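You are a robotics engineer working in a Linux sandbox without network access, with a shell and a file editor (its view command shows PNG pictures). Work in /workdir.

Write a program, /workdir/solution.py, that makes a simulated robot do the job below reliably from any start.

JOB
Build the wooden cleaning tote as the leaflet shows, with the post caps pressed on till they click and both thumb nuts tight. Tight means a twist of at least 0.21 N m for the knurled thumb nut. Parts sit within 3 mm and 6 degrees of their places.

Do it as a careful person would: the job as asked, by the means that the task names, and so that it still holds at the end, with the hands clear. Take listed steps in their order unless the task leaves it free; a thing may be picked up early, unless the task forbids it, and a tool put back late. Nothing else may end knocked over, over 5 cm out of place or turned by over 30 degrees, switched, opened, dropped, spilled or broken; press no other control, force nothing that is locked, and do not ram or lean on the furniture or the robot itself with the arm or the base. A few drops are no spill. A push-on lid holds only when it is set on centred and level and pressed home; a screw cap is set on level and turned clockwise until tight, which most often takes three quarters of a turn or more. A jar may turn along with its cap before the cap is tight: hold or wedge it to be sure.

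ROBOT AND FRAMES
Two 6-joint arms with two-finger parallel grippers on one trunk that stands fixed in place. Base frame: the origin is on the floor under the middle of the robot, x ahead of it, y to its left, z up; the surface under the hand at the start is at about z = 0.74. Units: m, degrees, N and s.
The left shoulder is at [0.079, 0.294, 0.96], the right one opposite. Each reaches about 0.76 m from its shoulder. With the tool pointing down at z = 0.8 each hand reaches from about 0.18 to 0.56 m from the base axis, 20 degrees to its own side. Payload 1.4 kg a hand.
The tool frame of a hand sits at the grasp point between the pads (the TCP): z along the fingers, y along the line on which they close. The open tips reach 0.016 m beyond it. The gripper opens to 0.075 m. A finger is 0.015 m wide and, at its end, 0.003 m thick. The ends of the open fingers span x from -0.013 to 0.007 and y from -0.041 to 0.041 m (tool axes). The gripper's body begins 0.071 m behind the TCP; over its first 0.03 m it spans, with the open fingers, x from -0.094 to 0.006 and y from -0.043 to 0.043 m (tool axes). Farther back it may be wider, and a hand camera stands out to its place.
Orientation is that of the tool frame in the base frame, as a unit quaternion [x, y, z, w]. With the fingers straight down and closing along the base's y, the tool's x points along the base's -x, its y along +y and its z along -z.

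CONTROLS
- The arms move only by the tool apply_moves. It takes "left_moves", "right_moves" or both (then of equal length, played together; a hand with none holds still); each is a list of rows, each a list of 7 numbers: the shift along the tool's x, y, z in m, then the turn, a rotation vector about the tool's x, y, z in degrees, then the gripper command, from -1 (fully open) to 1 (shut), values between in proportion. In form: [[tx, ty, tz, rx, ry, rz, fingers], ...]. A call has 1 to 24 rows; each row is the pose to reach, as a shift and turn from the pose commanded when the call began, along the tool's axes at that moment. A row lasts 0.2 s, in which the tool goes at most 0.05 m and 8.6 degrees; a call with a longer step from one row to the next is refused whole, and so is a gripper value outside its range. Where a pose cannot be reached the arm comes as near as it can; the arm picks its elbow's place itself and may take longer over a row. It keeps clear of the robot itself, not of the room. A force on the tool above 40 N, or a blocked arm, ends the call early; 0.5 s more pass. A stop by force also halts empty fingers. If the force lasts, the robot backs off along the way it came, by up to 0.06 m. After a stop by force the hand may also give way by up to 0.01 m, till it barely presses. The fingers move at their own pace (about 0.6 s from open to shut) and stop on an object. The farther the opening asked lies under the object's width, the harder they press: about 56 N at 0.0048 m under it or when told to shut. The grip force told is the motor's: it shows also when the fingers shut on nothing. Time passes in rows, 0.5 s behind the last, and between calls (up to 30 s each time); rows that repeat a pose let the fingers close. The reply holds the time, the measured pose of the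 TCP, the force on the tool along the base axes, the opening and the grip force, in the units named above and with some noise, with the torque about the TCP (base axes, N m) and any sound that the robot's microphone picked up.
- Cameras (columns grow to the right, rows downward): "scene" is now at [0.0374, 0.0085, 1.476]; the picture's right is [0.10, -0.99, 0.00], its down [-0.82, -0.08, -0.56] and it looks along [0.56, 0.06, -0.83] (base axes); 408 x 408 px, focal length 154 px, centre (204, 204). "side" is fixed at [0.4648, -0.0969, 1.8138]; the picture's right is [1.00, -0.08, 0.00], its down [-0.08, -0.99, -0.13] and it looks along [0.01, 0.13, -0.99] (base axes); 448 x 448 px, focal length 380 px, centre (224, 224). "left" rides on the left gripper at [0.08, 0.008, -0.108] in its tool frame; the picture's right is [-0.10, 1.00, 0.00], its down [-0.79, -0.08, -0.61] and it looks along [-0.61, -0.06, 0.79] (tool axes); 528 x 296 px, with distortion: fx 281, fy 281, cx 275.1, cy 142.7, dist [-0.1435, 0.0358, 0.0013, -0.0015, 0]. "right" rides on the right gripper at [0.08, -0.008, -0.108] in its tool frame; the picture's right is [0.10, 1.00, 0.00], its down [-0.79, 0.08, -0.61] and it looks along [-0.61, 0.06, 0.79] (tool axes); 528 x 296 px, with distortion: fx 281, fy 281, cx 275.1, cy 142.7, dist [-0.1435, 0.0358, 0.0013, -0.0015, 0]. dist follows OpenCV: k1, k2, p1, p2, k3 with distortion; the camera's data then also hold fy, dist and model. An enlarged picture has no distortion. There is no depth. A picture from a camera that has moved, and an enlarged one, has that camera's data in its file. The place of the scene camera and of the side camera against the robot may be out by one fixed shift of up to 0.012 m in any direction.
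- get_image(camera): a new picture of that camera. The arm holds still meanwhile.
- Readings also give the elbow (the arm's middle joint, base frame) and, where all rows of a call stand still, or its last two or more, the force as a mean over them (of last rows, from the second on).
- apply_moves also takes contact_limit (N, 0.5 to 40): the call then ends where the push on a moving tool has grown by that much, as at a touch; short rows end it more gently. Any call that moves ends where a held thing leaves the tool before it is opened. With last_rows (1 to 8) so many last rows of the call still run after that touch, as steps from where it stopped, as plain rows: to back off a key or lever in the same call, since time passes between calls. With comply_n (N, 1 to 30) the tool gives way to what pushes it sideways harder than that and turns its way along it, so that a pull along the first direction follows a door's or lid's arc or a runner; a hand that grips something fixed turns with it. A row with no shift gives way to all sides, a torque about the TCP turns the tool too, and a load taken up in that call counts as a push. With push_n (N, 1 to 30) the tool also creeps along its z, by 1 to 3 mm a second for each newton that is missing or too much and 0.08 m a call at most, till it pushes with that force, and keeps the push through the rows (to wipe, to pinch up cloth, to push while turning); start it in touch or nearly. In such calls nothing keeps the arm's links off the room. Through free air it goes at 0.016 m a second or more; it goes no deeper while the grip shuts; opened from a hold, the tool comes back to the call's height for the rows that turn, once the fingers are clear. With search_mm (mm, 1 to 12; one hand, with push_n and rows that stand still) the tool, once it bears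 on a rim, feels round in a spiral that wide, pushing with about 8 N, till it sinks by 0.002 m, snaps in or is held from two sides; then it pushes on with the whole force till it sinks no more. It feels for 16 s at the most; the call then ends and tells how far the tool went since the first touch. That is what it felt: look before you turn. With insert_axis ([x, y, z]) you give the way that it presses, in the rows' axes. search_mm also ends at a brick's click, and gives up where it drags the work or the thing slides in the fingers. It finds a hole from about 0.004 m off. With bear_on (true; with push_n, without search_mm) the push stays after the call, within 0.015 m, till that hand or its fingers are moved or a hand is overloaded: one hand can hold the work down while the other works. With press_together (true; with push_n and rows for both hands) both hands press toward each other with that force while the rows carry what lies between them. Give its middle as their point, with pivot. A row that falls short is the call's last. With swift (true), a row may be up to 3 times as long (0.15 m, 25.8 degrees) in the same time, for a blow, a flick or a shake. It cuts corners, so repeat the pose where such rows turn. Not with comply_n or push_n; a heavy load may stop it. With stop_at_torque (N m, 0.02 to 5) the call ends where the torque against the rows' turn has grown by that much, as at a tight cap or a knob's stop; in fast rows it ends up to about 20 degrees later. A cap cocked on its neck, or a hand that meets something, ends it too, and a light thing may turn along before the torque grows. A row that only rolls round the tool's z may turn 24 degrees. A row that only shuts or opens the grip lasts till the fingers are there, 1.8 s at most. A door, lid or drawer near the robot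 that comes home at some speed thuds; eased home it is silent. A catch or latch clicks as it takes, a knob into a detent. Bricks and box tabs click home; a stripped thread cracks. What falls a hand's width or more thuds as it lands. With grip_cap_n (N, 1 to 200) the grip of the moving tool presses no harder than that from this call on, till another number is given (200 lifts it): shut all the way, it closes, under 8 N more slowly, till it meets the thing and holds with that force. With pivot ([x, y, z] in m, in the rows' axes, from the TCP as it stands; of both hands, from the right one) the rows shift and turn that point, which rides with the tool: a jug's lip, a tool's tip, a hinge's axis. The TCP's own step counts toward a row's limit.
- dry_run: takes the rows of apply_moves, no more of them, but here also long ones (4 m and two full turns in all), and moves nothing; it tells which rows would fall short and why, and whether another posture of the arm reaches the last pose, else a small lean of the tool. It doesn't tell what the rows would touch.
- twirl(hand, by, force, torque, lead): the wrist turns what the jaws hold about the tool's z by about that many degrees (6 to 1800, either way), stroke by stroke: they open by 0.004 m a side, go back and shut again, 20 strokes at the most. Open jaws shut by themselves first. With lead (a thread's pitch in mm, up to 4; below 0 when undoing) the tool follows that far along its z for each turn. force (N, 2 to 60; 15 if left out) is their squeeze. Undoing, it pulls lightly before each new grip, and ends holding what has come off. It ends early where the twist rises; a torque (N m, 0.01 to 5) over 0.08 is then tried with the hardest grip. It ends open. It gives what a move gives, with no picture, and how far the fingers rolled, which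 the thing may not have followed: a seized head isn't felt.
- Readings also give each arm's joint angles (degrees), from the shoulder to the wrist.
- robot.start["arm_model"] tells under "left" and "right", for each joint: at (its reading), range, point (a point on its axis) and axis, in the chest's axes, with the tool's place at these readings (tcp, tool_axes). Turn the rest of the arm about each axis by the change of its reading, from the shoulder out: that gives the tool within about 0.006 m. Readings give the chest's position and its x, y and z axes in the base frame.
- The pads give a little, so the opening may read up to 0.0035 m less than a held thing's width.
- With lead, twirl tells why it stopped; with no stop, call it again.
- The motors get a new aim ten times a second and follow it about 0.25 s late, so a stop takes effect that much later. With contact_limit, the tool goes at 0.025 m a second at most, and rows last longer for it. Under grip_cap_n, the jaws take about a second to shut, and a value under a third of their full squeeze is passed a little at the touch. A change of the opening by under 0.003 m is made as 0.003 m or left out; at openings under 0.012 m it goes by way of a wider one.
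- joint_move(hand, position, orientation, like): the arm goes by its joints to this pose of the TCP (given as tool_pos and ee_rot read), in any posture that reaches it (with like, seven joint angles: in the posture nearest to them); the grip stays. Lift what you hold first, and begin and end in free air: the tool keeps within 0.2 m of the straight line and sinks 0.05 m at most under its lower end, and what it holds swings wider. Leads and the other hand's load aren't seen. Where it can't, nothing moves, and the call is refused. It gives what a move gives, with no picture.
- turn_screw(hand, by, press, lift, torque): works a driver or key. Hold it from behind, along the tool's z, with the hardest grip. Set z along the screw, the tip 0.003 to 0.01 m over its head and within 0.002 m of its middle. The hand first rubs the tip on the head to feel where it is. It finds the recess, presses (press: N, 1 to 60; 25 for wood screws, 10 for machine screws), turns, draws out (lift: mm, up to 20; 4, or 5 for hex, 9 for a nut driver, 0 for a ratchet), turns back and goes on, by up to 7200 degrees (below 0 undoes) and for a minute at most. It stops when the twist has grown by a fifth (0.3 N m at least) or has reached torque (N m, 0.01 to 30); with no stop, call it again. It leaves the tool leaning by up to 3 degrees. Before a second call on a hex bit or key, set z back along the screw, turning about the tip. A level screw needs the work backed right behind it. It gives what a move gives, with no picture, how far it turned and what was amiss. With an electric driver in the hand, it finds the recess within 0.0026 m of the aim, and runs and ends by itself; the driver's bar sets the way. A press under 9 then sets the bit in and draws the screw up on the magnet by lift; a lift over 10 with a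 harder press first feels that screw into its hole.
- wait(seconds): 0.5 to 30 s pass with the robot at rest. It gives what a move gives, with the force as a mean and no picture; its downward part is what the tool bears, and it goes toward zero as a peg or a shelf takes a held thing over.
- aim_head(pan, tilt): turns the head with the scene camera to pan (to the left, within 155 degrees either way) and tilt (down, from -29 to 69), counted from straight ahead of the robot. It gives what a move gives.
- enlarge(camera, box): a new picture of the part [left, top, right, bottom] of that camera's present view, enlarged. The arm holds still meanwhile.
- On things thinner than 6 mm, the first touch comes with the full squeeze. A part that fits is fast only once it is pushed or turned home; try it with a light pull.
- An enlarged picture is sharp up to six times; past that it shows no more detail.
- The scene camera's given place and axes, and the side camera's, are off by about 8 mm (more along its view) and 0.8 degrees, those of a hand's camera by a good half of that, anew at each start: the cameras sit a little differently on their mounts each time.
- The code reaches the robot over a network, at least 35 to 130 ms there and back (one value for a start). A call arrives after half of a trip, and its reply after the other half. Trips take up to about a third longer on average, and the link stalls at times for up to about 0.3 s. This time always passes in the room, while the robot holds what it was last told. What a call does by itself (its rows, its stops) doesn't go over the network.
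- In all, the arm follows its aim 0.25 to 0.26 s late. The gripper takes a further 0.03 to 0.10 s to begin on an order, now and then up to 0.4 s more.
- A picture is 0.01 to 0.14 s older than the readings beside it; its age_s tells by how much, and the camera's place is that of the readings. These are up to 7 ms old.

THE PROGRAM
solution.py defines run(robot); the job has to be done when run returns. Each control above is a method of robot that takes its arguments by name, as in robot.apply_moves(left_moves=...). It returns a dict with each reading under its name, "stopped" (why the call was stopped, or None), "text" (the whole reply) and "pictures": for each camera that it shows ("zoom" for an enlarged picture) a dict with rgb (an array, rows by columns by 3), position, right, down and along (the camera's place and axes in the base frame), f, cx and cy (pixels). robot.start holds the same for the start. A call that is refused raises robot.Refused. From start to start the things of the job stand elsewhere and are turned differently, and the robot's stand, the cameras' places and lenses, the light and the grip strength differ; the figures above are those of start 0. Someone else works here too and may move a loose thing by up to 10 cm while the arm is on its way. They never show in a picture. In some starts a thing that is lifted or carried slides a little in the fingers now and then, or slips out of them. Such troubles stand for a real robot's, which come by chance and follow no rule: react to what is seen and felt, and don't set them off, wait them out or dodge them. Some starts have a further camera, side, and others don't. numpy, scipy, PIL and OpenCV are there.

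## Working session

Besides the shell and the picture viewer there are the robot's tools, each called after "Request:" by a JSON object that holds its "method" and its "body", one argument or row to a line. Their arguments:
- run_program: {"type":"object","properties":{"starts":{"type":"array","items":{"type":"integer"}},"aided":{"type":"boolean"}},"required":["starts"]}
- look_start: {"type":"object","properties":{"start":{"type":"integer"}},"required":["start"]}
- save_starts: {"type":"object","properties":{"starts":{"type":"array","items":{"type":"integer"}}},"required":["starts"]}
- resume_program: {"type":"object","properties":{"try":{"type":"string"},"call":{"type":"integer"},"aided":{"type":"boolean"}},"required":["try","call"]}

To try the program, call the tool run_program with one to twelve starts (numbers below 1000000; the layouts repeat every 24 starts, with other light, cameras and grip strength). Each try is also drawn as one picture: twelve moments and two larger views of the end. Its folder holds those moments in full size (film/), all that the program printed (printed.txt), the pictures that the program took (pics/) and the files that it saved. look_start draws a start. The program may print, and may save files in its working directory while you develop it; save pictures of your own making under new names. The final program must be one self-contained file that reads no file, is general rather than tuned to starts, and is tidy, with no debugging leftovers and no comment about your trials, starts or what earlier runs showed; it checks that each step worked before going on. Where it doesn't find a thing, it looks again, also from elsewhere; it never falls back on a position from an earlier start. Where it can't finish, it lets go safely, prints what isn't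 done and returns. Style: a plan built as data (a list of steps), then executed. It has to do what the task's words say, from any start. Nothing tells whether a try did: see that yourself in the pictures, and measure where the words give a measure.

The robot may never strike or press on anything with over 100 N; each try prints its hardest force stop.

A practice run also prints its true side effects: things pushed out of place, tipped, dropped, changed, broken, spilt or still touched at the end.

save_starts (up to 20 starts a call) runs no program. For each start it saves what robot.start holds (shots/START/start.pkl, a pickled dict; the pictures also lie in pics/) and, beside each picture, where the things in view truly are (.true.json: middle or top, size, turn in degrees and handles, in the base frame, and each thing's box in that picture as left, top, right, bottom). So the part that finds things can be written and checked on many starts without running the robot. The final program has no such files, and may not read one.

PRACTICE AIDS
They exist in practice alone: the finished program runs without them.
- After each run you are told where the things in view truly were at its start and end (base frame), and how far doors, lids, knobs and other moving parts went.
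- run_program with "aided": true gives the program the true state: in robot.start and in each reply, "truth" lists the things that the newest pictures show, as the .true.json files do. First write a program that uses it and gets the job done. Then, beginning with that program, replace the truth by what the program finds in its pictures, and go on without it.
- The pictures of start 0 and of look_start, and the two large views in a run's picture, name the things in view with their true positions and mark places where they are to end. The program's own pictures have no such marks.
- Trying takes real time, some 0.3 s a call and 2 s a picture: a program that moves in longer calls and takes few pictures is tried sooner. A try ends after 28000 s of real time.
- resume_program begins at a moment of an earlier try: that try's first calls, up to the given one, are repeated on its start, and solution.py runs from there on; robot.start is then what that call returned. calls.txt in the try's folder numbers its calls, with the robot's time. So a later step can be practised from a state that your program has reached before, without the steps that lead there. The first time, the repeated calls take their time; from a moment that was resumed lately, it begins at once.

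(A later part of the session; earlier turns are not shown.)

```bash
cd /workdir && ls && ls src tmp runs && wc -l src/* && cat build.sh && cat tmp/hooks.py
```

```text
__pycache__
a1.py
a2.py
a3.py
a4.py
a5.py
a6.py
a7.py
build.sh
dev.py
exp.py
explib.py
kin.py
kinlib.py
mont.py
pics
plot.py
runs
sh.sh
shots
sm.sh
solution.py
src
start0
tmp
v0.py
runs:
002_start1
003_start1
004_start1
005_start1
006_start1
007_start0
007_start10
007_start11
007_start2
007_start3
007_start4
007_start5
007_start6
007_start7
007_start8
007_start9
008_start2
008_start7
009_start2
009_start7
010_start0
010_start5
011_start5
011_start8
012_start0
012_start1
012_start7
013_start0
013_start1
013_start5
014_start0
014_start3
014_start5
014_start8
015_start0
015_start1
015_start10
015_start2
015_start4
015_start6
015_start7
015_start8
016_start2
017_start2
018_start0
018_start1
018_start10
018_start11
018_start2
018_start3
018_start4
018_start5
018_start6
018_start7
018_start9
019_start0
020_start6
021_start0

src:
00_head.py
10_kin.py
20_shapes.py
30_vision.py
35_filter.py
38_world.py
40_space.py
50_arm.py
60_choose.py
70_job.py
75_insert.py
80_plan.py

tmp:
W0.pkl
W1.pkl
W10.pkl
W11.pkl
W2.pkl
W3.pkl
W4.pkl
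W5.pkl
W6.pkl
W7.pkl
W8.pkl
W9.pkl
a.png
a.txt
b.png
b.txt
b1.pkl
b1.py
b2.py
b3.py
b4.py
b5.py
c1.py
capv.py
e1.py
e2.py
e3.py
e4.py
e5.py
e6.py
e7.py
e8.py
e9.py
ed.py
fing.pkl
fing2.pkl
g1.py
g5.py
g6.py
hooks.py
k1.py
k2.py
m.jpg
m.png
m2.jpg
m2.png
o1.txt
o2.txt
off.py
p1.py
p2.py
p3.py
p4.py
r1.py
r2.py
r3.py
r4.py
r5.py
r6.py
reads.pkl
s1.py
s2.py
s3.py
sight.pkl
src_v1
stitch.py
sv.py
sv2.py
sv3.py
t1.py
t2.py
t3.py
t4.py
t5.py
t6.py
t7.py
w0.pkl
w10.pkl
w11.pkl
w2.pkl
w3.pkl
w4.pkl
w5.pkl
w6.pkl
w7.pkl
w8.pkl
w9.pkl
x1.py
x2.py
x_body.py
x_stand.py
   118 src/00_head.py
    65 src/10_kin.py
   238 src/20_shapes.py
   217 src/30_vision.py
   117 src/35_filter.py
   229 src/38_world.py
   121 src/40_space.py
   184 src/50_arm.py
   305 src/60_choose.py
   342 src/70_job.py
   278 src/75_insert.py
    55 src/80_plan.py
  2269 total
#!/bin/bash
# usage: build.sh [extra dev files...]
cd /workdir; cat src/*.py "$@" > solution.py; python3 -m py_compile solution.py && echo built $(wc -l < solution.py)


# ==== dev hooks
import sys, time, pickle, os, traceback, builtins
np.set_printoptions(precision=1, suppress=True, linewidth=220)
DEV = dict(n=0, t=0.0, truth=[], job=None, t0=time.time(), calls=0, keep=False, plan=None)
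def log(*a): builtins.print('[%4d %4.0f]' % (DEV['calls'], DEV['t']), *a, file=DEV['out'])
def print(*a): log("PRINT", *a)
class Spy:
    def __init__(s, r): s.r = r; s.start = r.start; s.Refused = r.Refused
    def __getattr__(s, k):
        def f(**kw):
            rep = getattr(s.r, k)(**kw); DEV['calls'] += 1
            DEV['t'] = rep.get('t', DEV['t']); DEV['truth'] = rep.get('truth') or DEV['truth']
            extra = [l for l in rep['text'].split('\n') if k in ('apply_moves', 'twirl', 'wait') and l.strip() and not l.startswith(('left_', 'right_', 'chest', 'head', 't:', 'truth', 'stops so far', 'left joints allow', 'right joints allow'))]
            if rep.get('stopped') or extra: log('REPLY', k, rep.get('stopped'), extra)
            return rep
        return f
def truth_err(thing):
    if not DEV['truth'] or not thing.known(): return ''
    c = apply(thing.world(), thing.shape.ball()[0])
    ts = [t for t in DEV['truth'] if thing.kind in t['name']]
    if not ts: return ''
    t = min(ts, key=lambda t: norm(c - t['centre']))
    return 'err %s tilt %s' % ((c - t['centre']) * 1e3, t['tilt']) if norm(c - t['centre']) < .03 else 'err far'
def overlay(pic, items, bad):
    im = np.ascontiguousarray((255 * (np.clip(pic.rgb[:, :, ::-1], 0, 255) / 255.) ** .75).astype(np.uint8))
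    k = 1.5 if im.shape[1] < 600 else 1
    im = cv2.resize(im, None, fx=k, fy=k, interpolation=cv2.INTER_CUBIC)
    for fit, T in items:
        for u in ((pic.project(apply(T, fit.visible(T, 1200)[0])) + .5) * k).astype(int): im[u[1], u[0]] = (0, 0, 255) if bad else (0, 255, 0)
    return im
_best = Fit.best
def best(s, twists=None):
    m = _best(s, twists)
    if m is not None: DEV.setdefault('fits', []).append((s, m))
    return m
Fit.best = best
_update = Belief.update
def update(s, frame, camera, match): DEV['used'] = match; _update(s, frame, camera, match)
Belief.update = update
_observe = World.observe
def observe(s, pic, thing, whole=False, slacks=()):
    DEV['fits'] = []; before = inverse(pic.camera.world()) @ thing.world()
    r = _observe(s, pic, thing, whole, slacks); fits = DEV['fits']; DEV['n'] += 1
    if fits:
        k = [m is DEV['used'] for _, m in fits].index(True) if r else 0; f, m = fits[k]
        log('  see#%d' % DEV['n'], thing.kind, r, 's%.2f e%d su%.0f' % (m.score, m.evidence, f.surprise(m)), 'tier%d/%d' % (k, len(fits)), f.colour(m.T, ()), 'd', to_twist(inverse(before) @ m.T) / ([MM] * 3 + [DEG] * 3), truth_err(thing))
        cv2.imwrite('o%04d.jpg' % DEV['n'], overlay(pic, [(f, m.T)], not r), [cv2.IMWRITE_JPEG_QUALITY, 80])
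        if (DEV['keep'] or (thing.kind == 'panel' and isinstance(thing.parent, Tool))) and pic.camera is not s.head:
            pickle.dump(dict(kind=thing.kind, held=isinstance(thing.parent, Tool), seated=thing.parent is s.base, rgb=pic.raw, f=pic.f, c=pic.centre + .5, dist=pic.dist, covered=pic.covered, T=m.T, ok=r, prior=(f.T, f.cov), cast=pic.camera.cast,
                         kids=[(c.kind, c.seat) for c in s.children(thing)] if whole else [],
                         others=[(t.kind, inverse(pic.camera.world()) @ t.world()) for t in s.things if t.known() and t is not thing and t.kind in KINDS and not (whole and t.parent is thing)]), open('k%04d.pkl' % DEV['n'], 'wb'))
    else: log('  see', thing.kind, r)
    return r
World.observe = observe
_pic = Picture.__init__
def pic_init(s, data, camera): _pic(s, data, camera); s.raw = data['rgb']
Picture.__init__ = pic_init
def traced(cls, name, show=lambda s, a, r: ''):
    fn = getattr(cls, name)
    def w(s, *a, **k):
        t = time.process_time(); r = fn(s, *a, **k); log(' ' + name, show(s, a, r), '(%.1f)' % (time.process_time() - t)); return r
    setattr(cls, name, w)
def where(arm):
    T = arm.tool.world(); return '%s p%s q%s' % (arm.side[0], (T[:3, 3] * 1e3).round(), (arm.tool.q / DEG).round())
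traced(Arm, 'swing', lambda s, a, r: where(s))
_route = Space.route
def route(s, a, b, **k):
    r = _route(s, a, b, **k); q = np.linspace(r[:-1], r[1:], 31, axis=1).reshape(-1, 6); room = s.room(q)[0] * 1e3
    log('  route room %.0f mid %.0f %.0f' % (room[0], room[12:-12].min(), room[-1]), 'via', (r[1:3] / DEG).round().astype(int).ravel()); return r
Space.route = route
traced(Arm, 'grip', lambda s, a, r: '%.1f' % (s.gap() * 1e3))
traced(Arm, 'settle', lambda s, a, r: '%s %s' % (r, (s.miss(a[0], a[1]) * 1e3).ravel()))
traced(Planner, 'carry', lambda s, a, r: '%.1f %s' % (r.cost, r.arm and r.arm.side))
traced(Planner, 'ferry', lambda s, a, r: '%s %.1f %s %s' % (a[0].kind, r[0].cost, r[0].arm.side, r[1][:2, 3] * 1e3))
traced(Planner, 'best_haul', lambda s, a, r: '%s %.1f %s %s -> %s turn %.0f blockers %s' % (a[0].kind, r.cost, r.arm.side, r.path[0][:2, 3] * 1e3, r.path[-1][:2, 3] * 1e3, wrap(heading(r.path[-1]) - heading(r.path[0])) / DEG, [t.kind for t in r.blockers]))
traced(Insertion, 'lower', lambda s, a, r: '%s %s %.1f' % (s.seat.kind, r, s.height() * 1e3))
traced(Job, 'check_seat', lambda s, a, r: '%s %s %s' % (a[1].kind, (a[1].T[:3, 3] - a[1].seat[:3, 3]) * 1e3, truth_err(a[1])))
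traced(Job, 'recover', lambda s, a, r: 'missing %s' % [t.kind for t in s.world.missing()])
traced(Job, 'survey', lambda s, a, r: 'missing %s' % [t.kind for t in s.world.missing()])
traced(World, 'find', lambda s, a, r: '%s %s %s' % (a[1].kind, r, a[1].world()[:3, 3] * 1e3 if r else ''))
traced(Tightening, 'sight', lambda s, a, r: 'h %.1f yaw %.1f %s' % (s.height() * 1e3, heading(s.world.base.world()) / DEG, s.world.base.world()[:2, 3] * 1e3))
traced(Tightening, 'prove', lambda s, a, r: '%s %s' % (r, tq(s.arm)))
traced(Tightening, 'turn_once', lambda s, a, r: '%s n%d' % (r, len(s.stroke)))
def tq(arm):
    F = np.array(arm.reply[arm.side + '_ft_force']); M = np.array(arm.reply[arm.side + '_torque'])
    return 'Mz %.2f F %s lag %.1f q6 %.1f' % (M[2], F, to_twist(inverse(arm.read()) @ arm.command)[5] / DEG, arm.tool.q[5] / DEG)
import re
START = int((re.findall(r'start(\d+)', os.getcwd()) or [-1])[0])
_send = Arm.send
def send(s, commands, torque=None):
    r = _send(s, commands, torque)
    if torque: log('    turned', r, tq(s))
    ins = DEV.get('ins')
    if ins and ins.arm is s and s.load():
        e = apply(inverse(ins.fixture.world() @ ins.seat.T), apply(s.tool.world(), ins.points())) - apply(ins.turn, ins.feet)
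        lag = (s.command[:3, 3] - s.read()[:3, 3]) * 1e3
        log('    .%d' % len(commands), (e[:1 + (abs(ins.feet[0, 0]) > .001)] * 1e3).ravel(), 'lag', lag, 'F', np.array(s.reply[s.side + '_ft_force']), 'M', np.array(s.reply[s.side + '_torque']) * 1e3)
    return r
Arm.send = send
_ins = Insertion.run
def ins_run(s):
    DEV['ins'] = s
    try: _ins(s)
    finally: DEV['ins'] = None
Insertion.run = ins_run
def seated_truth():
    log('TRUTH', [(t['name'][-4:], t['foot_top_z'], t['tilt']) for t in DEV['truth'] if t['foot_top_z'][0] > .747 or t['tilt'] > 3])
_attempt = attempt
def attempt(job, step, n):
    log('STEP', step.name, 'real %.0f cpu %.0f' % (time.time() - DEV['t0'], time.process_time()))
    return _attempt(job, step, n)
_run = run
def run(robot):
    DEV['out'] = open('out.txt', 'w', buffering=1)
    log(os.getcwd())
    try: _run(Spy(robot), DEV['plan'] or PLAN)
    except Exception: log('CRASH', traceback.format_exc()); builtins.print('CRASH')
    seated_truth(); log('END real %.0f cpu %.0f' % (time.time() - DEV['t0'], time.process_time()))
```

```bash
cd /workdir && cat src/00_head* src/10_kin* src/20_shapes*
```

```text
"""Builds the wooden cleaning tote with a two-armed robot.

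The cameras feed one Kalman filter that holds the arms' joint errors, the
cameras' mounts and the pose of every part; it is corrected by fitting edge
models to the pictures.  The job is a list of steps (PLAN) that run() executes.
Units are metres and radians unless a name says otherwise.
"""
import itertools
from collections import namedtuple
from contextlib import suppress

import cv2
import numpy as np
from scipy.linalg import block_diag
from scipy.spatial import ConvexHull
from scipy.spatial.transform import Rotation

MM = 1e-3
DEG = np.pi / 180
TABLE_Z = 0.74
UP = np.array([0.0, 0.0, 1.0])


class Trouble(Exception):
    """An attempt did not work out; the step may be tried again."""


class OutOfReach(Trouble):
    """The arm went as far as it can, and no harm is done."""


# ---------------------------------------------------------------- geometry

def pose(p=(0, 0, 0), rot=None):
    T = np.eye(4)
    T[:3, 3] = p
    if rot is not None:
        T[:3, :3] = rot
    return T


def shift(x=0.0, y=0.0, z=0.0):
    """A translation; arrays give a stack of them."""
    p = np.stack(np.broadcast_arrays(x, y, z), -1)
    T = np.tile(np.eye(4), p.shape[:-1] + (1, 1))
    T[..., :3, 3] = p
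    return T


def turn(axis, angle):
    """A rotation about the x, y or z axis; an array gives a stack of them."""
    i, j = {"x": (1, 2), "y": (2, 0), "z": (0, 1)}[axis]
    T = np.tile(np.eye(4), np.shape(angle) + (1, 1))
    T[..., i, i] = T[..., j, j] = np.cos(angle)
    T[..., j, i] = np.sin(angle)
    T[..., i, j] = -np.sin(angle)
    return T


def inverse(T):
    out = np.zeros_like(T)
    out[..., :3, :3] = np.swapaxes(T[..., :3, :3], -1, -2)
    out[..., :3, 3] = -(out[..., :3, :3] @ T[..., :3, 3:])[..., 0]
    out[..., 3, 3] = 1
    return out


def apply(T, points):
    return points @ np.swapaxes(T[..., :3, :3], -1, -2) + (T[:3, 3] if T.ndim == 2 else T[..., None, :3, 3])


def from_twist(v):
    """The pose for a shift and a rotation vector."""
    return pose(v[:3], Rotation.from_rotvec(v[3:]).as_matrix())


def to_twist(T):
    return np.r_[T[:3, 3], Rotation.from_matrix(T[:3, :3]).as_rotvec()]


def between(A, B, share):
    return A @ from_twist(to_twist(inverse(A) @ B) * share)


def raised(T, height):
    return shift(z=height) @ T


def adjoint(T):
    """Carries a small twist from the axes of T into those of its parent."""
    A = np.zeros((6, 6))
    A[:3, :3] = A[3:, 3:] = T[:3, :3]
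    A[:3, 3:] = np.cross(T[:3, 3], T[:3, :3].T).T
    return A


def heading(T):
    return np.arctan2(T[..., 1, 0], T[..., 0, 0])


def planar(T):
    """The place and the heading of a pose, without its height and its tilt."""
    return shift(T[0, 3], T[1, 3]) @ turn("z", heading(T))


def wrap(angle, period=2 * np.pi):
    return (angle + period / 2) % period - period / 2


def norm(v):
    return np.linalg.norm(v, axis=-1)


def spread(mm, deg):
    """The covariance of a pose from its deviations along and about x, y and z."""
    return np.diag(np.r_[np.broadcast_to(mm, 3) * MM, np.broadcast_to(deg, 3) * DEG] ** 2)


# -------------------------------------------------------------- kinematics

SIDES = {"left": 1, "right": -1}
UPPER_ARM, FOREARM, ELBOW_OFFSET, WRIST = 0.264, 0.245, 0.06, 0.0738
TOOL = shift(0.044, 0, 0.1663)
JOINT_AXES = "zyyyxz"
JOINT_LOW = np.array([-125, -45, 32, -87, -70, -115]) * DEG
JOINT_HIGH = np.array([125, 100, 170, 87, 70, 115]) * DEG
JOINT_SPARE = np.array([8, 8, 14, 8, 8, 8]) * DEG
JOINT_EASE = np.array([20, 15, 28, 10, 30, 20]) * DEG


def chain(side, q):
    """The frames of the six joints and of the tool, for one posture or many."""
    links = (shift(0.06, 0.3 * SIDES[side], 0.96), shift(0.02), shift(z=UPPER_ARM),
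             shift(-ELBOW_OFFSET, 0, FOREARM), shift(z=WRIST), np.eye(4))
    frames, T = [], np.eye(4)
    for k, (link, axis) in enumerate(zip(links, JOINT_AXES)):
        T = T @ link @ turn(axis, q[..., k])
        frames.append(T)
    return frames + [T @ TOOL]


def forward(side, q):
    return chain(side, q)[-1]


def backward(side, T):
    """The elbow-up posture for tool poses T; not a number where out of reach."""
    w = (T @ inverse(TOOL))[..., :3, 3] - (0.06, 0.3 * SIDES[side], 0.96)
    q1 = np.arctan2(w[..., 1], w[..., 0])
    local = turn("z", -q1) @ T
    pitch = np.arctan2(local[..., 0, 2], local[..., 2, 2]) % (2 * np.pi)
    q5 = -np.arcsin(np.clip(local[..., 1, 2], -1, 1))
    q6 = np.arctan2(local[..., 1, 0], local[..., 1, 1])
    r = norm(w[..., :2]) - 0.02 - WRIST * np.sin(pitch)
    z = w[..., 2] - WRIST * np.cos(pitch)
    lower = np.hypot(FOREARM, ELBOW_OFFSET)
    cosine = (r * r + z * z - UPPER_ARM ** 2 - lower ** 2) / (2 * UPPER_ARM * lower)
    bend = np.arccos(np.where(np.abs(cosine) < 1, cosine, np.nan))
    q2 = np.arctan2(r, z) - np.arctan2(lower * np.sin(bend), UPPER_ARM + lower * np.cos(bend))
    q3 = bend + np.arctan2(ELBOW_OFFSET, FOREARM)
    return np.stack([q1, q2, q3, pitch - q2 - q3, q5, q6], -1)


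def strain(q):
    """How near postures come to the ends of the joints' ranges; infinite beyond them."""
    spare = np.minimum(q - JOINT_LOW, JOINT_HIGH - q) / JOINT_EASE
    cost = 2 * np.maximum(1 - spare, 0) ** 2 + 5 * np.maximum(1 - 2 * spare, 0) ** 2
    return np.where((spare > 0.1).all(-1), cost.sum(-1), np.inf)


def joint_twists(side, q):
    """The twist of the tool, in its own axes, for a turn of each joint."""
    frames = chain(side, q)
    back = inverse(frames[-1])
    return np.stack([adjoint(back @ F)[:, 3 + "xyz".index(a)] for F, a in zip(frames, JOINT_AXES)], 1)


def pointing(p, yaw, tilt=0.0):
    """A tool pose at p: fingers down and leaning by tilt towards yaw, the camera behind them."""
    p = np.asarray(p)
    return shift(p[..., 0], p[..., 1], p[..., 2]) @ turn("z", yaw) @ turn("y", np.pi - np.asarray(tilt))


# ------------------------------------------------------------------ shapes

class Shape:
    """Edges to look for, and the boxes and tubes that hide them.  Sizes are given in mm."""

    def __init__(self, core=(), swell=0.0):
        """Core holds points that show the colour; swell is how much thicker along y the shape may seem."""
        self.core, self.swell = np.reshape(core, (-1, 3)) * MM, swell * MM
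        self.points, self.tangents = np.zeros((0, 3)), np.zeros((0, 3))
        self.boxes, self.tubes = np.zeros((0, 2, 3)), np.zeros((0, 5))

    def path(self, corners, closed=False):
        corners = np.array(corners, float)
        for a, b in zip(corners, np.roll(corners, -1, 0) if closed else corners[1:]):
            length = norm(b - a)
            n = max(1, round(length))
            self.points = np.vstack([self.points, (a + np.outer(np.arange(n) + 0.5, b - a) / n) * MM])
            self.tangents = np.vstack([self.tangents, np.tile((b - a) / length, (n, 1))])

    def level(self, outline, *heights):
        for z in heights:
            self.path([(x, y, z) for x, y in outline], closed=True)

    def ring(self, r, *heights, at=(0, 0)):
        t = np.linspace(0, 2 * np.pi, round(6 * r) + 6, endpoint=False)
        self.level(np.c_[np.cos(t), np.sin(t)] * r * (1 + t[1] ** 2 / 8) + at, *heights)

    def solid(self, x, y, z):
        self.boxes = np.vstack([self.boxes, [np.sort([x, y, z]).T * MM]])

    def block(self, x, y, z):
        outline = [(x[0], y[0]), (x[1], y[0]), (x[1], y[1]), (x[0], y[1])]
        self.level(outline, *z)
        for corner in outline:
            self.path([(*corner, h) for h in z])
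        self.solid(x, y, z)

    def tube(self, r, z, at=(0, 0)):
        self.tubes = np.vstack([self.tubes, np.array([*at, r, *z]) * MM])

    def plate(self, x, y, r, z):
        """A board with round corners."""
        t = np.linspace(0, np.pi / 2, 7)
        signs = ((1, 1), (-1, 1), (-1, -1), (1, -1))
        self.level([(i * (x - r) + r * np.cos(a + k * np.pi / 2), j * (y - r) + r * np.sin(a + k * np.pi / 2))
                    for k, (i, j) in enumerate(signs) for a in t], *z)
        self.solid((r - x, x - r), (-y, y), z)
        self.solid((-x, x), (r - y, y - r), z)

    def post(self, z, at=(0, 0)):
        half = 11.8
        quarter = np.array([(7, 3), (half, 3), (half, half), (3, half), (3, 7)])
        outline = np.vstack([quarter @ np.linalg.matrix_power([[0, 1], [-1, 0]], k) for k in range(4)])
        self.level(outline + at, *z)
        for corner in outline[np.abs(outline).max(1) == half] + at:
            self.path([(*corner, h) for h in z])
        self.solid(np.add((-7, 7), at[0]), np.add((-7, 7), at[1]), z)
        for i, j in itertools.product((1, -1), repeat=2):
            self.solid(np.array((3, half)) * i + at[0], np.array((3, half)) * j + at[1], z)

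    def include(self, other, T):
        """Adds another shape, which may be turned by right angles about z."""
        self.points = np.vstack([self.points, apply(T, other.points)])
        self.tangents = np.vstack([self.tangents, other.tangents @ T[:3, :3].T])
        self.boxes = np.vstack([self.boxes, np.sort(apply(T, other.boxes), 1)])
        self.tubes = np.vstack([self.tubes, other.tubes + np.r_[T[:2, 3], 0, T[2, 3], T[2, 3]]])

    def bounds(self):
        across = self.tubes[:, 2:3] * (1, 1, 0)
        corners = np.vstack([self.boxes.reshape(-1, 3), self.tubes[:, [0, 1, 3]] - across,
                             self.tubes[:, [0, 1, 4]] + across])
        return corners.min(0), corners.max(0)

    def corners(self):
        return np.array(list(itertools.product(*np.transpose(self.bounds()))))

    def ball(self):
        """The middle and the radius of a ball around the shape."""
        low, high = self.bounds()
        return (low + high) / 2, norm(high - low) / 2

    def distance(self, points):
        """How far each point is from the solids; negative within them."""
        beyond = [np.maximum(low - points, points - high) for low, high in self.boxes]
        beyond += [np.c_[norm(points[:, :2] - (x, y)) - r, np.maximum(z0 - points[:, 2], points[:, 2] - z1)]
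                   for x, y, r, z0, z1 in self.tubes]
        return np.min([norm(np.maximum(b, 0)) + np.minimum(b.max(1), 0) for b in beyond], 0)

    def edges(self, eye):
        """Points and tangents of the edges, with the outlines of tubes as seen from eye."""
        points, tangents = [self.points], [self.tangents]
        for x, y, r, z0, z1 in self.tubes:
            towards = np.arctan2(eye[1] - y, eye[0] - x)
            aside = np.arccos(r / max(r, np.hypot(eye[1] - y, eye[0] - x)))
            z = np.arange(z0 + MM / 2, z1, MM)
            for a in (towards - aside, towards + aside):
                points.append(np.stack(np.broadcast_arrays(x + r * np.cos(a), y + r * np.sin(a), z), 1))
                tangents.append(np.tile(UP, (len(z), 1)))
        return np.vstack(points), np.vstack(tangents)

    def hides(self, points, eye, grown=-0.1 * MM):
        """Which of the points cannot be seen from eye."""
        ray = eye - points
        ray[np.abs(ray) < 1e-9] = 1e-9
        a = (self.boxes[:, None, 0] - grown - points) / ray
        b = (self.boxes[:, None, 1] + grown - points) / ray
        enter, leave = [np.minimum(a, b).max(2)], [np.maximum(a, b).min(2)]
        flat = (ray[:, :2] ** 2).sum(1)
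        for x, y, r, z0, z1 in self.tubes:
            off = points[:, :2] - (x, y)
            mid = -(off * ray[:, :2]).sum(1) / flat
            half = np.sqrt(np.maximum(mid ** 2 - ((off ** 2).sum(1) - (r + grown) ** 2) / flat, 0))
            a, b = (z0 - grown - points[:, 2]) / ray[:, 2], (z1 + grown - points[:, 2]) / ray[:, 2]
            enter.append(np.maximum(mid - half, np.minimum(a, b)))
            leave.append(np.minimum(mid + half, np.maximum(a, b)))
        enter, leave = np.vstack(enter), np.vstack(leave)
        return ((leave > np.maximum(enter, 0)) & (enter < 1)).any(0)


CORNERS = [(i * 110, j * 55) for i in (1, -1) for j in (1, -1)]
MIDDLES = [(0, 55), (0, -55)]


def base_shape():
    s = Shape([(x, y, 15) for x in (-80, -40, 40, 80) for y in (-60, -20, 20, 60)])
    s.plate(131.75, 76.75, 7.8, (2, 15))
    for at in CORNERS:
        s.level(np.array([(13, 13), (-13, 13), (-13, -13), (13, -13)]) + at, 15)
        s.tube(2.9, (15, 95.5), at)
    for at in MIDDLES:
        s.post((15, 89.7), at)
        s.tube(6, (89.7, 165.1), at)
        s.tube(3.8, (165.1, 190.2), at)
        s.ring(6, 89.7, 165.1, at=at)
        s.ring(3.7, 190.2, at=at)
    return s


def post_shape():
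    s = Shape([(0, 0, z) for z in range(-35, 40, 7)])
    s.post((-39.8, 39.8))
    s.ring(4, -39.8, 39.8)
    return s


def panel_shape():
    s = Shape([(x, 0, 36) for x in range(-44, 45, 8)] + [(x, 0, z) for x in (-30, 0, 30) for z in (-20, 10)], 0.5)
    s.block((-47.5, 47.5), (-2, 2), (-37, 37))
    # Seen edge on, the short edges alone tell where a panel ends; so they count several times.
    for x, z, _ in itertools.product((-47.5, 47.5), (-37, 37), range(5)):
        s.path([(x, -1.5, z), (x, 1.5, z)])
    return s


def cap_shape():
    s = Shape(list(itertools.product((-6, 0, 6), (-6, 0, 6), (0,))))
    s.tube(14, (-11, -0.6))
    s.tube(12, (-0.6, 7.3))
    s.solid((-6, 6), (-6, 6), (7.3, 10.5))
    s.ring(14, -11, -0.6)
    s.ring(12, 7.3)
    return s


def nut_shape():
    s = Shape(list(itertools.product((-8, 8), (-8, 0, 8), (0, 5))))
    s.tube(13.9, (-3.6, 7.5))
    s.tube(9, (-7.5, -3.6))
    s.ring(14, -3.6, 7.5)
    s.ring(9, -7.5)
    s.ring(4.4, -7.5, 7.5)
    return s


def bar_shape():
    s = Shape([(x, y, 0) for x in (-66, -42, -20, 0, 20, 42, 66) for y in (-6, 6)])
    s.plate(73.9, 12.9, 7.7, (-7, 6.7))
    for x in (-55, 55):
        s.ring(4.7, -7, 6.7, at=(x, 0))
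    return s


RACK_SLOTS = np.arange(-3, 4) * 34
RACK_SEATS = [shift(0, y * MM, 43 * MM) for y in RACK_SLOTS]


def rack_shape():
    s = Shape()
    s.block((-40, 40), (-122, 122), (0, 6))
    for y, side in itertools.product(RACK_SLOTS, (1, -1)):
        s.block((-36, 36), (y + side * 3, y + side * 11), (6, 26))
    return s


def leaflet_shape():
    s = Shape()
    s.path([(0, -210, 1), (0, 210, 1), (0, 210, 305), (0, -210, 305)], closed=True)
    s.solid((0, 40), (-210, 210), (0, 305))
    return s


def box_shape(x, y, z):
    s = Shape()
    s.solid(x, y, z)
    return s


def body_shape():
    """The stand, the shoulders and the head's mast, with the distance that the robot itself keeps from them."""
    s = box_shape((-90, 166), (-435, 435), (793, 865))
    s.tube(58, (860, 1020), (60, 300))
    s.tube(58, (860, 1020), (60, -300))
    s.tube(45, (860, 1500))
    return s


BODY = body_shape()
STAND = box_shape((-80, 161), (-430, 430), (798, 860))
UNSEEN = box_shape((250, 750), (-400, 400), (740, 930))


FINGER_BACK = np.array([(6.85, 0, 14.4), (7, 2.7, 15.6), (7.25, 7.67, -12.7), (7.3, 21.1, -44.9)])
FINGER_FRONT = np.array([(6.85, 0, 14.4), (-3.3, 0, 14.4), (-15.9, 0, 1.35), (-22.7, 0.5, -6.1), (-38, 1.5, -23.15)])
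FINGER_ROOT = np.array([(20, 0, -68), (20, 24, -68), (-60, 0, -50), (-60, 24, -60)])


def finger_points(points, gap):
    """The same points on both fingers, in mm."""
    return [(points + (0, gap / MM / 2, 0)) * (1, side, 1) for side in (1, -1)]


def fingers_shape(gap):
    s = Shape()
    for outline in finger_points(FINGER_BACK, gap) + finger_points(FINGER_FRONT, gap):
        s.path(outline)
    return s
```

```bash
cd /workdir && ./build.sh tmp/hooks.py && cat src/30_vision* src/35_filter*
```

```text
built 2389
# ------------------------------------------------------------------ vision

HUES = {"wood": (0.72, 0.06), "brown": (0.56, -0.04), "yellow": (1.2, 0.35),
        "blue": (-0.85, 0.05), "white": (0.08, 0.02)}
RANDOM = np.random.default_rng(0)


def orthonormal(rot):
    u, _, v = np.linalg.svd(rot)
    return u @ v


def camera_pose(data):
    return pose(data["position"], orthonormal(np.array([data["right"], data["down"], data["along"]]).T))


def sample(image, u):
    u = u.astype(np.float32)
    return cv2.remap(image, u[..., 0], u[..., 1], cv2.INTER_LINEAR, borderMode=cv2.BORDER_REPLICATE)


class Picture:
    """One picture with its lens, the camera's frame and a mask of what the hand covers."""

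    def __init__(self, data, camera):
        self.camera, self.f, self.dist = camera, data["f"], data.get("dist")
        self.centre = np.array([data["cx"], data["cy"]]) - 0.5
        self.rgb = cv2.GaussianBlur(data["rgb"].astype(np.float32), (0, 0), 0.7)
        self.size = np.array(self.rgb.shape[1::-1])
        self.covered = np.zeros(self.rgb.shape[:2], np.uint8)
        light = self.rgb.mean(2) + 25
        self.slopes = [cv2.Sobel(self.rgb, -1, dx, 1 - dx) / (8 * light[..., None]) for dx in (1, 0)]
        self.faint = max(0.035, 4 * np.median(norm(self.slopes[0][::3, ::3])))
        self.maps = {}

    def project(self, points):
        x, y = np.moveaxis(points[..., :2] / np.maximum(points[..., 2:], 1e-3), -1, 0)
        if self.dist is not None:
            k1, k2, p1, p2, _ = self.dist
            r = np.minimum(x * x + y * y, 2.5)
            g = 1 + k1 * r + k2 * r * r
            x, y = x * g + 2 * p1 * x * y + p2 * (r + 2 * x * x), y * g + p1 * (r + 2 * y * y) + 2 * p2 * x * y
        return np.stack([x, y], -1) * self.f + self.centre

    def rays(self, u):
        xy = (u - self.centre) / self.f
        if self.dist is not None:
            xy = cv2.undistortPoints(xy[:, None], np.eye(3), np.array(self.dist))[:, 0]
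        return np.c_[xy, np.ones(len(xy))]

    def shows(self, points, screens=(), grown=0.4 * MM):
        """Which points are in the picture and behind neither the hand nor one of the (shape, pose) screens."""
        u = self.project(points)
        ok = (points[:, 2] > 0.02) & (u > 2).all(1) & (u < self.size - 3).all(1)
        ok[ok] = self.covered[tuple(u[ok].round().astype(int).T[::-1])] == 0
        rays = points / norm(points)[:, None]
        for shape, where in screens:
            middle, radius = shape.ball()
            near = ok & (norm(np.cross(rays, apply(where, middle))) < radius + grown)
            if near.any():
                back = inverse(where)
                ok[near] = ~shape.hides(apply(back, points[near]), back[:3, 3], grown)
        return ok

    def cover(self, points):
        hull = cv2.convexHull(self.project(points).round().astype(np.int32))
        cv2.fillConvexPoly(self.covered, hull, 1)
        cv2.polylines(self.covered, [hull], True, 1, round(self.f / 90))

    def hues(self):
        """Two colour values for each pixel that are zero on the grey table."""
        if "hues" not in self.maps:
            r, g, b = np.moveaxis(np.log(cv2.GaussianBlur(self.rgb, (0, 0), 1) + 6), 2, 0)
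            hues = np.dstack([r - b, g - (r + b) / 2])
            if self.camera.cast is None:
                some = hues[::4, ::4][(self.rgb[::4, ::4].mean(2) > 50) & (self.covered[::4, ::4] == 0)]
                self.camera.cast = np.median(some[np.abs(some[:, 0] + 0.05) < 0.4], 0)
            self.maps["hues"] = hues - self.camera.cast
        return self.maps["hues"]

    def painted(self, colours):
        """A mask of the pixels that have about one of the colours."""
        near = [norm((self.hues() - HUES[c]) * (1, 3)) < (0.1 if c == "white" else 0.38) for c in colours]
        light = self.rgb.mean(2) / np.median(self.rgb)
        lit = [mask & (light > (1.25 if c == "white" else 0.3)) for c, mask in zip(colours, near)]
        return cv2.erode(np.uint8(np.any(lit, 0) & (self.covered == 0)), np.ones((3, 3)))

    def edge_map(self, level):
        """Edge strength in eight directions, pooled over cells of 2 ** level pixels."""
        if 0 not in self.maps:
            gx, gy = self.slopes
            xx, yy, xy = (gx * gx).sum(2), (gy * gy).sum(2), (gx * gy).sum(2)
            angle = np.arctan2(2 * xy, xx - yy) / 2
            strength = (xx + yy) / (xx + yy + self.faint ** 2)
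            self.maps[0] = np.array([np.where(self.covered, 0.2, strength * np.maximum(
                np.cos(2 * angle - k * np.pi / 4), 0) ** 2) * 255 for k in range(8)], np.uint8)
        if level not in self.maps:
            cell = 2 ** level
            self.maps[level] = np.array([cv2.GaussianBlur(cv2.dilate(m, np.ones((cell + 1,) * 2))[::cell, ::cell],
                                                          (0, 0), 0.7) for m in self.maps[0]])
        return self.maps[level]

    def nearest_edges(self, u, normals, reach):
        """For each point the way to the best edge along its normal, and that edge's strength."""
        steps = np.arange(-np.ceil(2.5 * reach) - 1, np.ceil(2.5 * reach) + 1.1, 0.5)
        lines = u[:, None] + steps[:, None] * normals[:, None]
        along = normals[:, None, ::-1] * (1.2, -1.2)
        profile = sum(sample(self.rgb, lines + k * along) for k in (-1, 0, 1)) / 3
        slope = norm(profile[:, 2:] - profile[:, :-2])
        a, b, c = slope[:, :-2], slope[:, 1:-1], slope[:, 2:]
        peak = (b > a) & (b >= c)
        offset = steps[2:-2] + 0.25 * peak * (a - c) / np.minimum(a - 2 * b + c, -1e-9)
        contrast = peak * b / (profile[:, 2:-2].mean(2) + 25)
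        strength = contrast ** 2 / (contrast ** 2 + self.faint ** 2)
        best = np.arange(len(u)), (strength * np.exp(-0.5 * (offset / reach) ** 2)).argmax(1)
        return offset[best], strength[best]


Match = namedtuple("Match", "T information score evidence")


class Fit:
    """Fits a shape to a picture, given its expected pose T in the camera and the covariance of that."""

    def __init__(self, picture, shape, T, cov, others=()):
        self.picture, self.shape, self.T, self.cov, self.others = picture, shape, T, cov, others
        self.weight = np.linalg.inv(cov)

    def visible(self, T, most):
        eye = inverse(T)[:3, 3]
        points, tangents = self.shape.edges(eye)
        stride = max(1, int(len(points) / (4 * most)), int(2 * norm(eye) / self.picture.f / MM))
        points, tangents = points[::stride], tangents[::stride]
        ok = ~self.shape.hides(points, eye)
        ok[ok] = self.picture.shows(apply(T, points[ok]), self.others)
        keep = np.flatnonzero(ok)[::max(1, round(ok.sum() / most))]
        return points[keep], tangents[keep], ok.sum() * stride * MM * self.picture.f / norm(eye)

    def linearise(self, T, points, tangents):
        """Pixels, their normals, and how they move with a twist of the shape."""
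        moves = [np.broadcast_to(e, points.shape) for e in np.eye(3)] + [np.cross(e, points) for e in np.eye(3)]
        u = self.picture.project(apply(T, points))
        change = (self.picture.project(apply(T, points + 1e-6 * np.array(moves + [tangents]))) - u) / 1e-6
        normals = change[6, :, ::-1] * (-1, 1) / (norm(change[6])[:, None] + 1e-9)
        return u, normals, np.moveaxis(change[:6], 0, -1)

    def search(self, count=600):
        """Likely twists from the expected pose, best first, found by annealed sampling."""
        points, tangents, _ = self.visible(self.T, 160)
        if len(points) < 12:
            return [], 0
        u, normals, flow = self.linearise(self.T, points, tangents)
        bins = np.round(np.arctan2(normals[:, 1], normals[:, 0]) * 8 / np.pi).astype(int) % 8
        stiffness = np.einsum("nij,nik->jk", flow, flow) / len(u)
        top = int(np.clip(np.log2(np.sqrt(np.trace(stiffness @ self.cov)) / 2), 0, 4))
        twists, cov = np.zeros((1, 6)), self.cov * 1.5
        for level in (top, *range(top, -1, -1), 0):
            fresh = RANDOM.normal(size=(count, 6)) @ np.linalg.cholesky(cov).T
            twists = np.vstack([twists, twists[RANDOM.integers(len(twists), size=count)] + fresh])
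            maps = self.picture.edge_map(level)
            cells = ((u + (twists @ flow.reshape(-1, 6).T).reshape(len(twists), -1, 2)) / 2 ** level + 0.5).astype(int)
            rows, columns = (np.clip(cells[..., k], 0, maps.shape[2 - k] - 1) for k in (1, 0))
            scores = maps[bins, rows, columns].mean(1) / 255 - 0.002 * ((twists @ self.weight) * twists).sum(1)
            apart = twists @ np.linalg.cholesky(stiffness + 1e-6 * np.eye(6)) / 2 ** level
            ranked, best = np.argsort(-scores)[:200], []
            while len(ranked) and len(best) < 12:
                best.append(ranked[0])
                ranked = ranked[norm(apart[ranked] - apart[ranked[0]]) > 1.5]
            twists, cov = twists[best], np.linalg.inv(self.weight + stiffness / 4 ** level)
        return twists, scores[best[0]]

    def refine(self, twist, reaches=(2.5, 2, 1.5, 1.2, 1, 1)):
        """Draws the edges onto those of the picture; the seventh unknown is the shape's swell."""
        T, weight = self.T @ from_twist(twist), block_diag(self.weight, 1)
        for k, reach in enumerate(reaches):
            if k % 3 == 0:
                points, tangents, length = self.visible(T, 500)
                if len(points) < 12:
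                    return None
            u, normals, flow = self.linearise(T, points, tangents)
            slope = np.einsum("ni,nij->nj", normals, flow)
            slope = np.c_[slope, slope[:, 1] * np.sign(points[:, 1]) * self.shape.swell]
            offset, strength = self.picture.nearest_edges(u, normals, reach)
            twist, step = np.r_[to_twist(inverse(self.T) @ T), 0], np.zeros(7)
            for _ in range(3):
                w = strength / (1 + ((offset - slope @ step) / (0.6 * reach)) ** 2) ** 2
                w *= min(length / 3, 80) / len(w) / 0.4 ** 2
                H = slope.T @ (slope * w[:, None])
                step = np.linalg.solve(H + weight, slope.T @ (w * offset) - weight @ twist)
            T = T @ from_twist(step[:6])
        score = (strength * np.exp(-0.5 * ((offset - slope @ step) / 0.7) ** 2)).mean()
        return Match(T, H[:6, :6] - np.outer(H[6, :6], H[6, :6]) / (H[6, 6] + 1), score, (score - 0.3) * length)

    def best(self, twists=None):
        twists = self.search()[0] if twists is None else twists
        matches = [m for m in map(self.refine, twists[:3]) if m]
        return max(matches, key=lambda m: m.evidence - 2 * self.surprise(m), default=None)

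    def surprise(self, match):
        twist = to_twist(inverse(self.T) @ match.T)
        return twist @ self.weight @ twist

    def share(self):
        """How much of the side that faces the camera is in view."""
        eye = inverse(self.T)[:3, 3]
        points = self.shape.edges(eye)[0][::5]
        return self.picture.shows(apply(self.T, points[~self.shape.hides(points, eye)]), self.others).mean()

    def colour(self, T, likely):
        """The name of the colour that the picture has within the shape; near misses go to the likely ones."""
        core = self.shape.core[self.picture.shows(apply(T, self.shape.core), self.others)]
        if not len(core):
            return None
        hue = np.median(sample(self.picture.hues(), self.picture.project(apply(T, core))[None])[0], 0)
        return min(HUES, key=lambda name: norm((hue - HUES[name]) * (1, 3)) - 0.25 * (name in likely))


# ------------------------------------------------------------------ filter

class Belief:
    """The joint covariance of everything that is estimated."""

    def __init__(self):
        self.cov, self.members = np.zeros((0, 0)), []

    def add(self, member, cov):
        n = len(self.cov)
        self.members.append(member)
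        self.cov = np.pad(self.cov, (0, len(cov)))
        self.cov[n:, n:] = cov
        return slice(n, n + len(cov))

    def reset(self, at, cov):
        self.cov[at] = self.cov[:, at] = 0
        self.cov[at, at] = cov

    def relative(self, frame, other):
        """The pose of frame in other, its covariance, and its derivative by the estimated values."""
        (T, J), (U, K) = frame.locate(), other.locate()
        slope = adjoint(inverse(T)) @ (J - K)
        return inverse(U) @ T, slope @ self.cov @ slope.T + spread(0.05, 0.03), slope

    def update(self, frame, camera, match):
        """Takes in a fitted pose of frame in camera."""
        T, cov, slope = self.relative(frame, camera)
        weight = np.linalg.inv(cov)
        gain = self.cov @ slope.T @ weight
        goal = T @ from_twist(slope @ gain @ to_twist(inverse(T) @ match.T))
        for target in (match.T, goal, goal):
            change = gain @ to_twist(inverse(inverse(camera.world()) @ frame.world()) @ target)
            for member in self.members:
                member.correct(change[member.at])
        self.cov -= gain @ (cov - np.linalg.inv(weight + match.information)) @ gain.T
        self.cov = (self.cov + self.cov.T) / 2


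class Frame:
    """An estimated pose T in a parent frame."""

    def __init__(self, belief, parent, T, cov):
        self.belief, self.parent, self.T = belief, parent, T
        self.at = belief.add(self, cov)

    def attach(self, parent, T, cov):
        self.parent, self.T = parent, T
        self.belief.reset(self.at, cov)

    def loosen(self, cov):
        self.belief.cov[self.at, self.at] += cov

    def correct(self, change):
        if change.any():
            self.T = self.T @ from_twist(change)

    def world(self):
        return self.parent.world() @ self.T if self.parent else self.T

    def locate(self):
        T, J = self.parent.locate() if self.parent else (np.eye(4), np.zeros((6, len(self.belief.cov))))
        J[:, self.at] += adjoint(T @ self.T)
        return T @ self.T, J


class Camera(Frame):
    """A camera's frame, and its colour cast once that has been measured."""

    cast = None


class Tool:
    """The true tool frame: the joints as read, plus the play, offset and scale error of each."""

    PLAY = np.array([0.15, 0.1, 0.15, 0.15, 0.2, 0.1]) * DEG
    OFFSET = np.array([1.0, 1.7, 1.7, 2.2, 2.2, 2.2]) * DEG
    SCALE = np.array([0.5, 0.7, 0.4, 0.3, 0.3, 0.15]) * DEG
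    MIDDLE = np.array([0, 20, 90, 65, 0, 0]) * DEG

    def __init__(self, belief, side, q):
        self.belief, self.side, self.q = belief, side, q
        self.errors = np.zeros(18)
        self.at = belief.add(self, np.diag(np.r_[self.PLAY, self.OFFSET, self.SCALE] ** 2))

    def true(self, q):
        play, offset, scale = self.errors.reshape(3, 6)
        return q + play + offset + scale * (q - self.MIDDLE)

    def as_read(self, q_true):
        play, offset, scale = self.errors.reshape(3, 6)
        return (q_true - play - offset + scale * self.MIDDLE) / (1 + scale)

    def moved(self, q):
        """Takes a new reading; the play of each joint is forgotten as it turns."""
        keep = np.exp(-np.abs(q - self.q) / (10 * DEG))
        play = slice(self.at.start, self.at.start + 6)
        cov = self.belief.cov
        cov[play] *= keep[:, None]
        cov[:, play] *= keep
        cov[play, play] += np.diag(self.PLAY ** 2 * (1 - keep ** 2) + np.minimum(np.abs(q - self.q), 0.1 * DEG) ** 2)
        self.errors[:6] *= keep
        self.q = q

    def correct(self, change):
        self.errors += change

    def world(self):
        return forward(self.side, self.true(self.q))

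    def locate(self):
        q = self.true(self.q)
        T, J = forward(self.side, q), np.zeros((6, len(self.belief.cov)))
        J[:, self.at] = adjoint(T) @ joint_twists(self.side, q) @ np.c_[np.eye(6), np.eye(6), np.diag(q - self.MIDDLE)]
        return T, J
```

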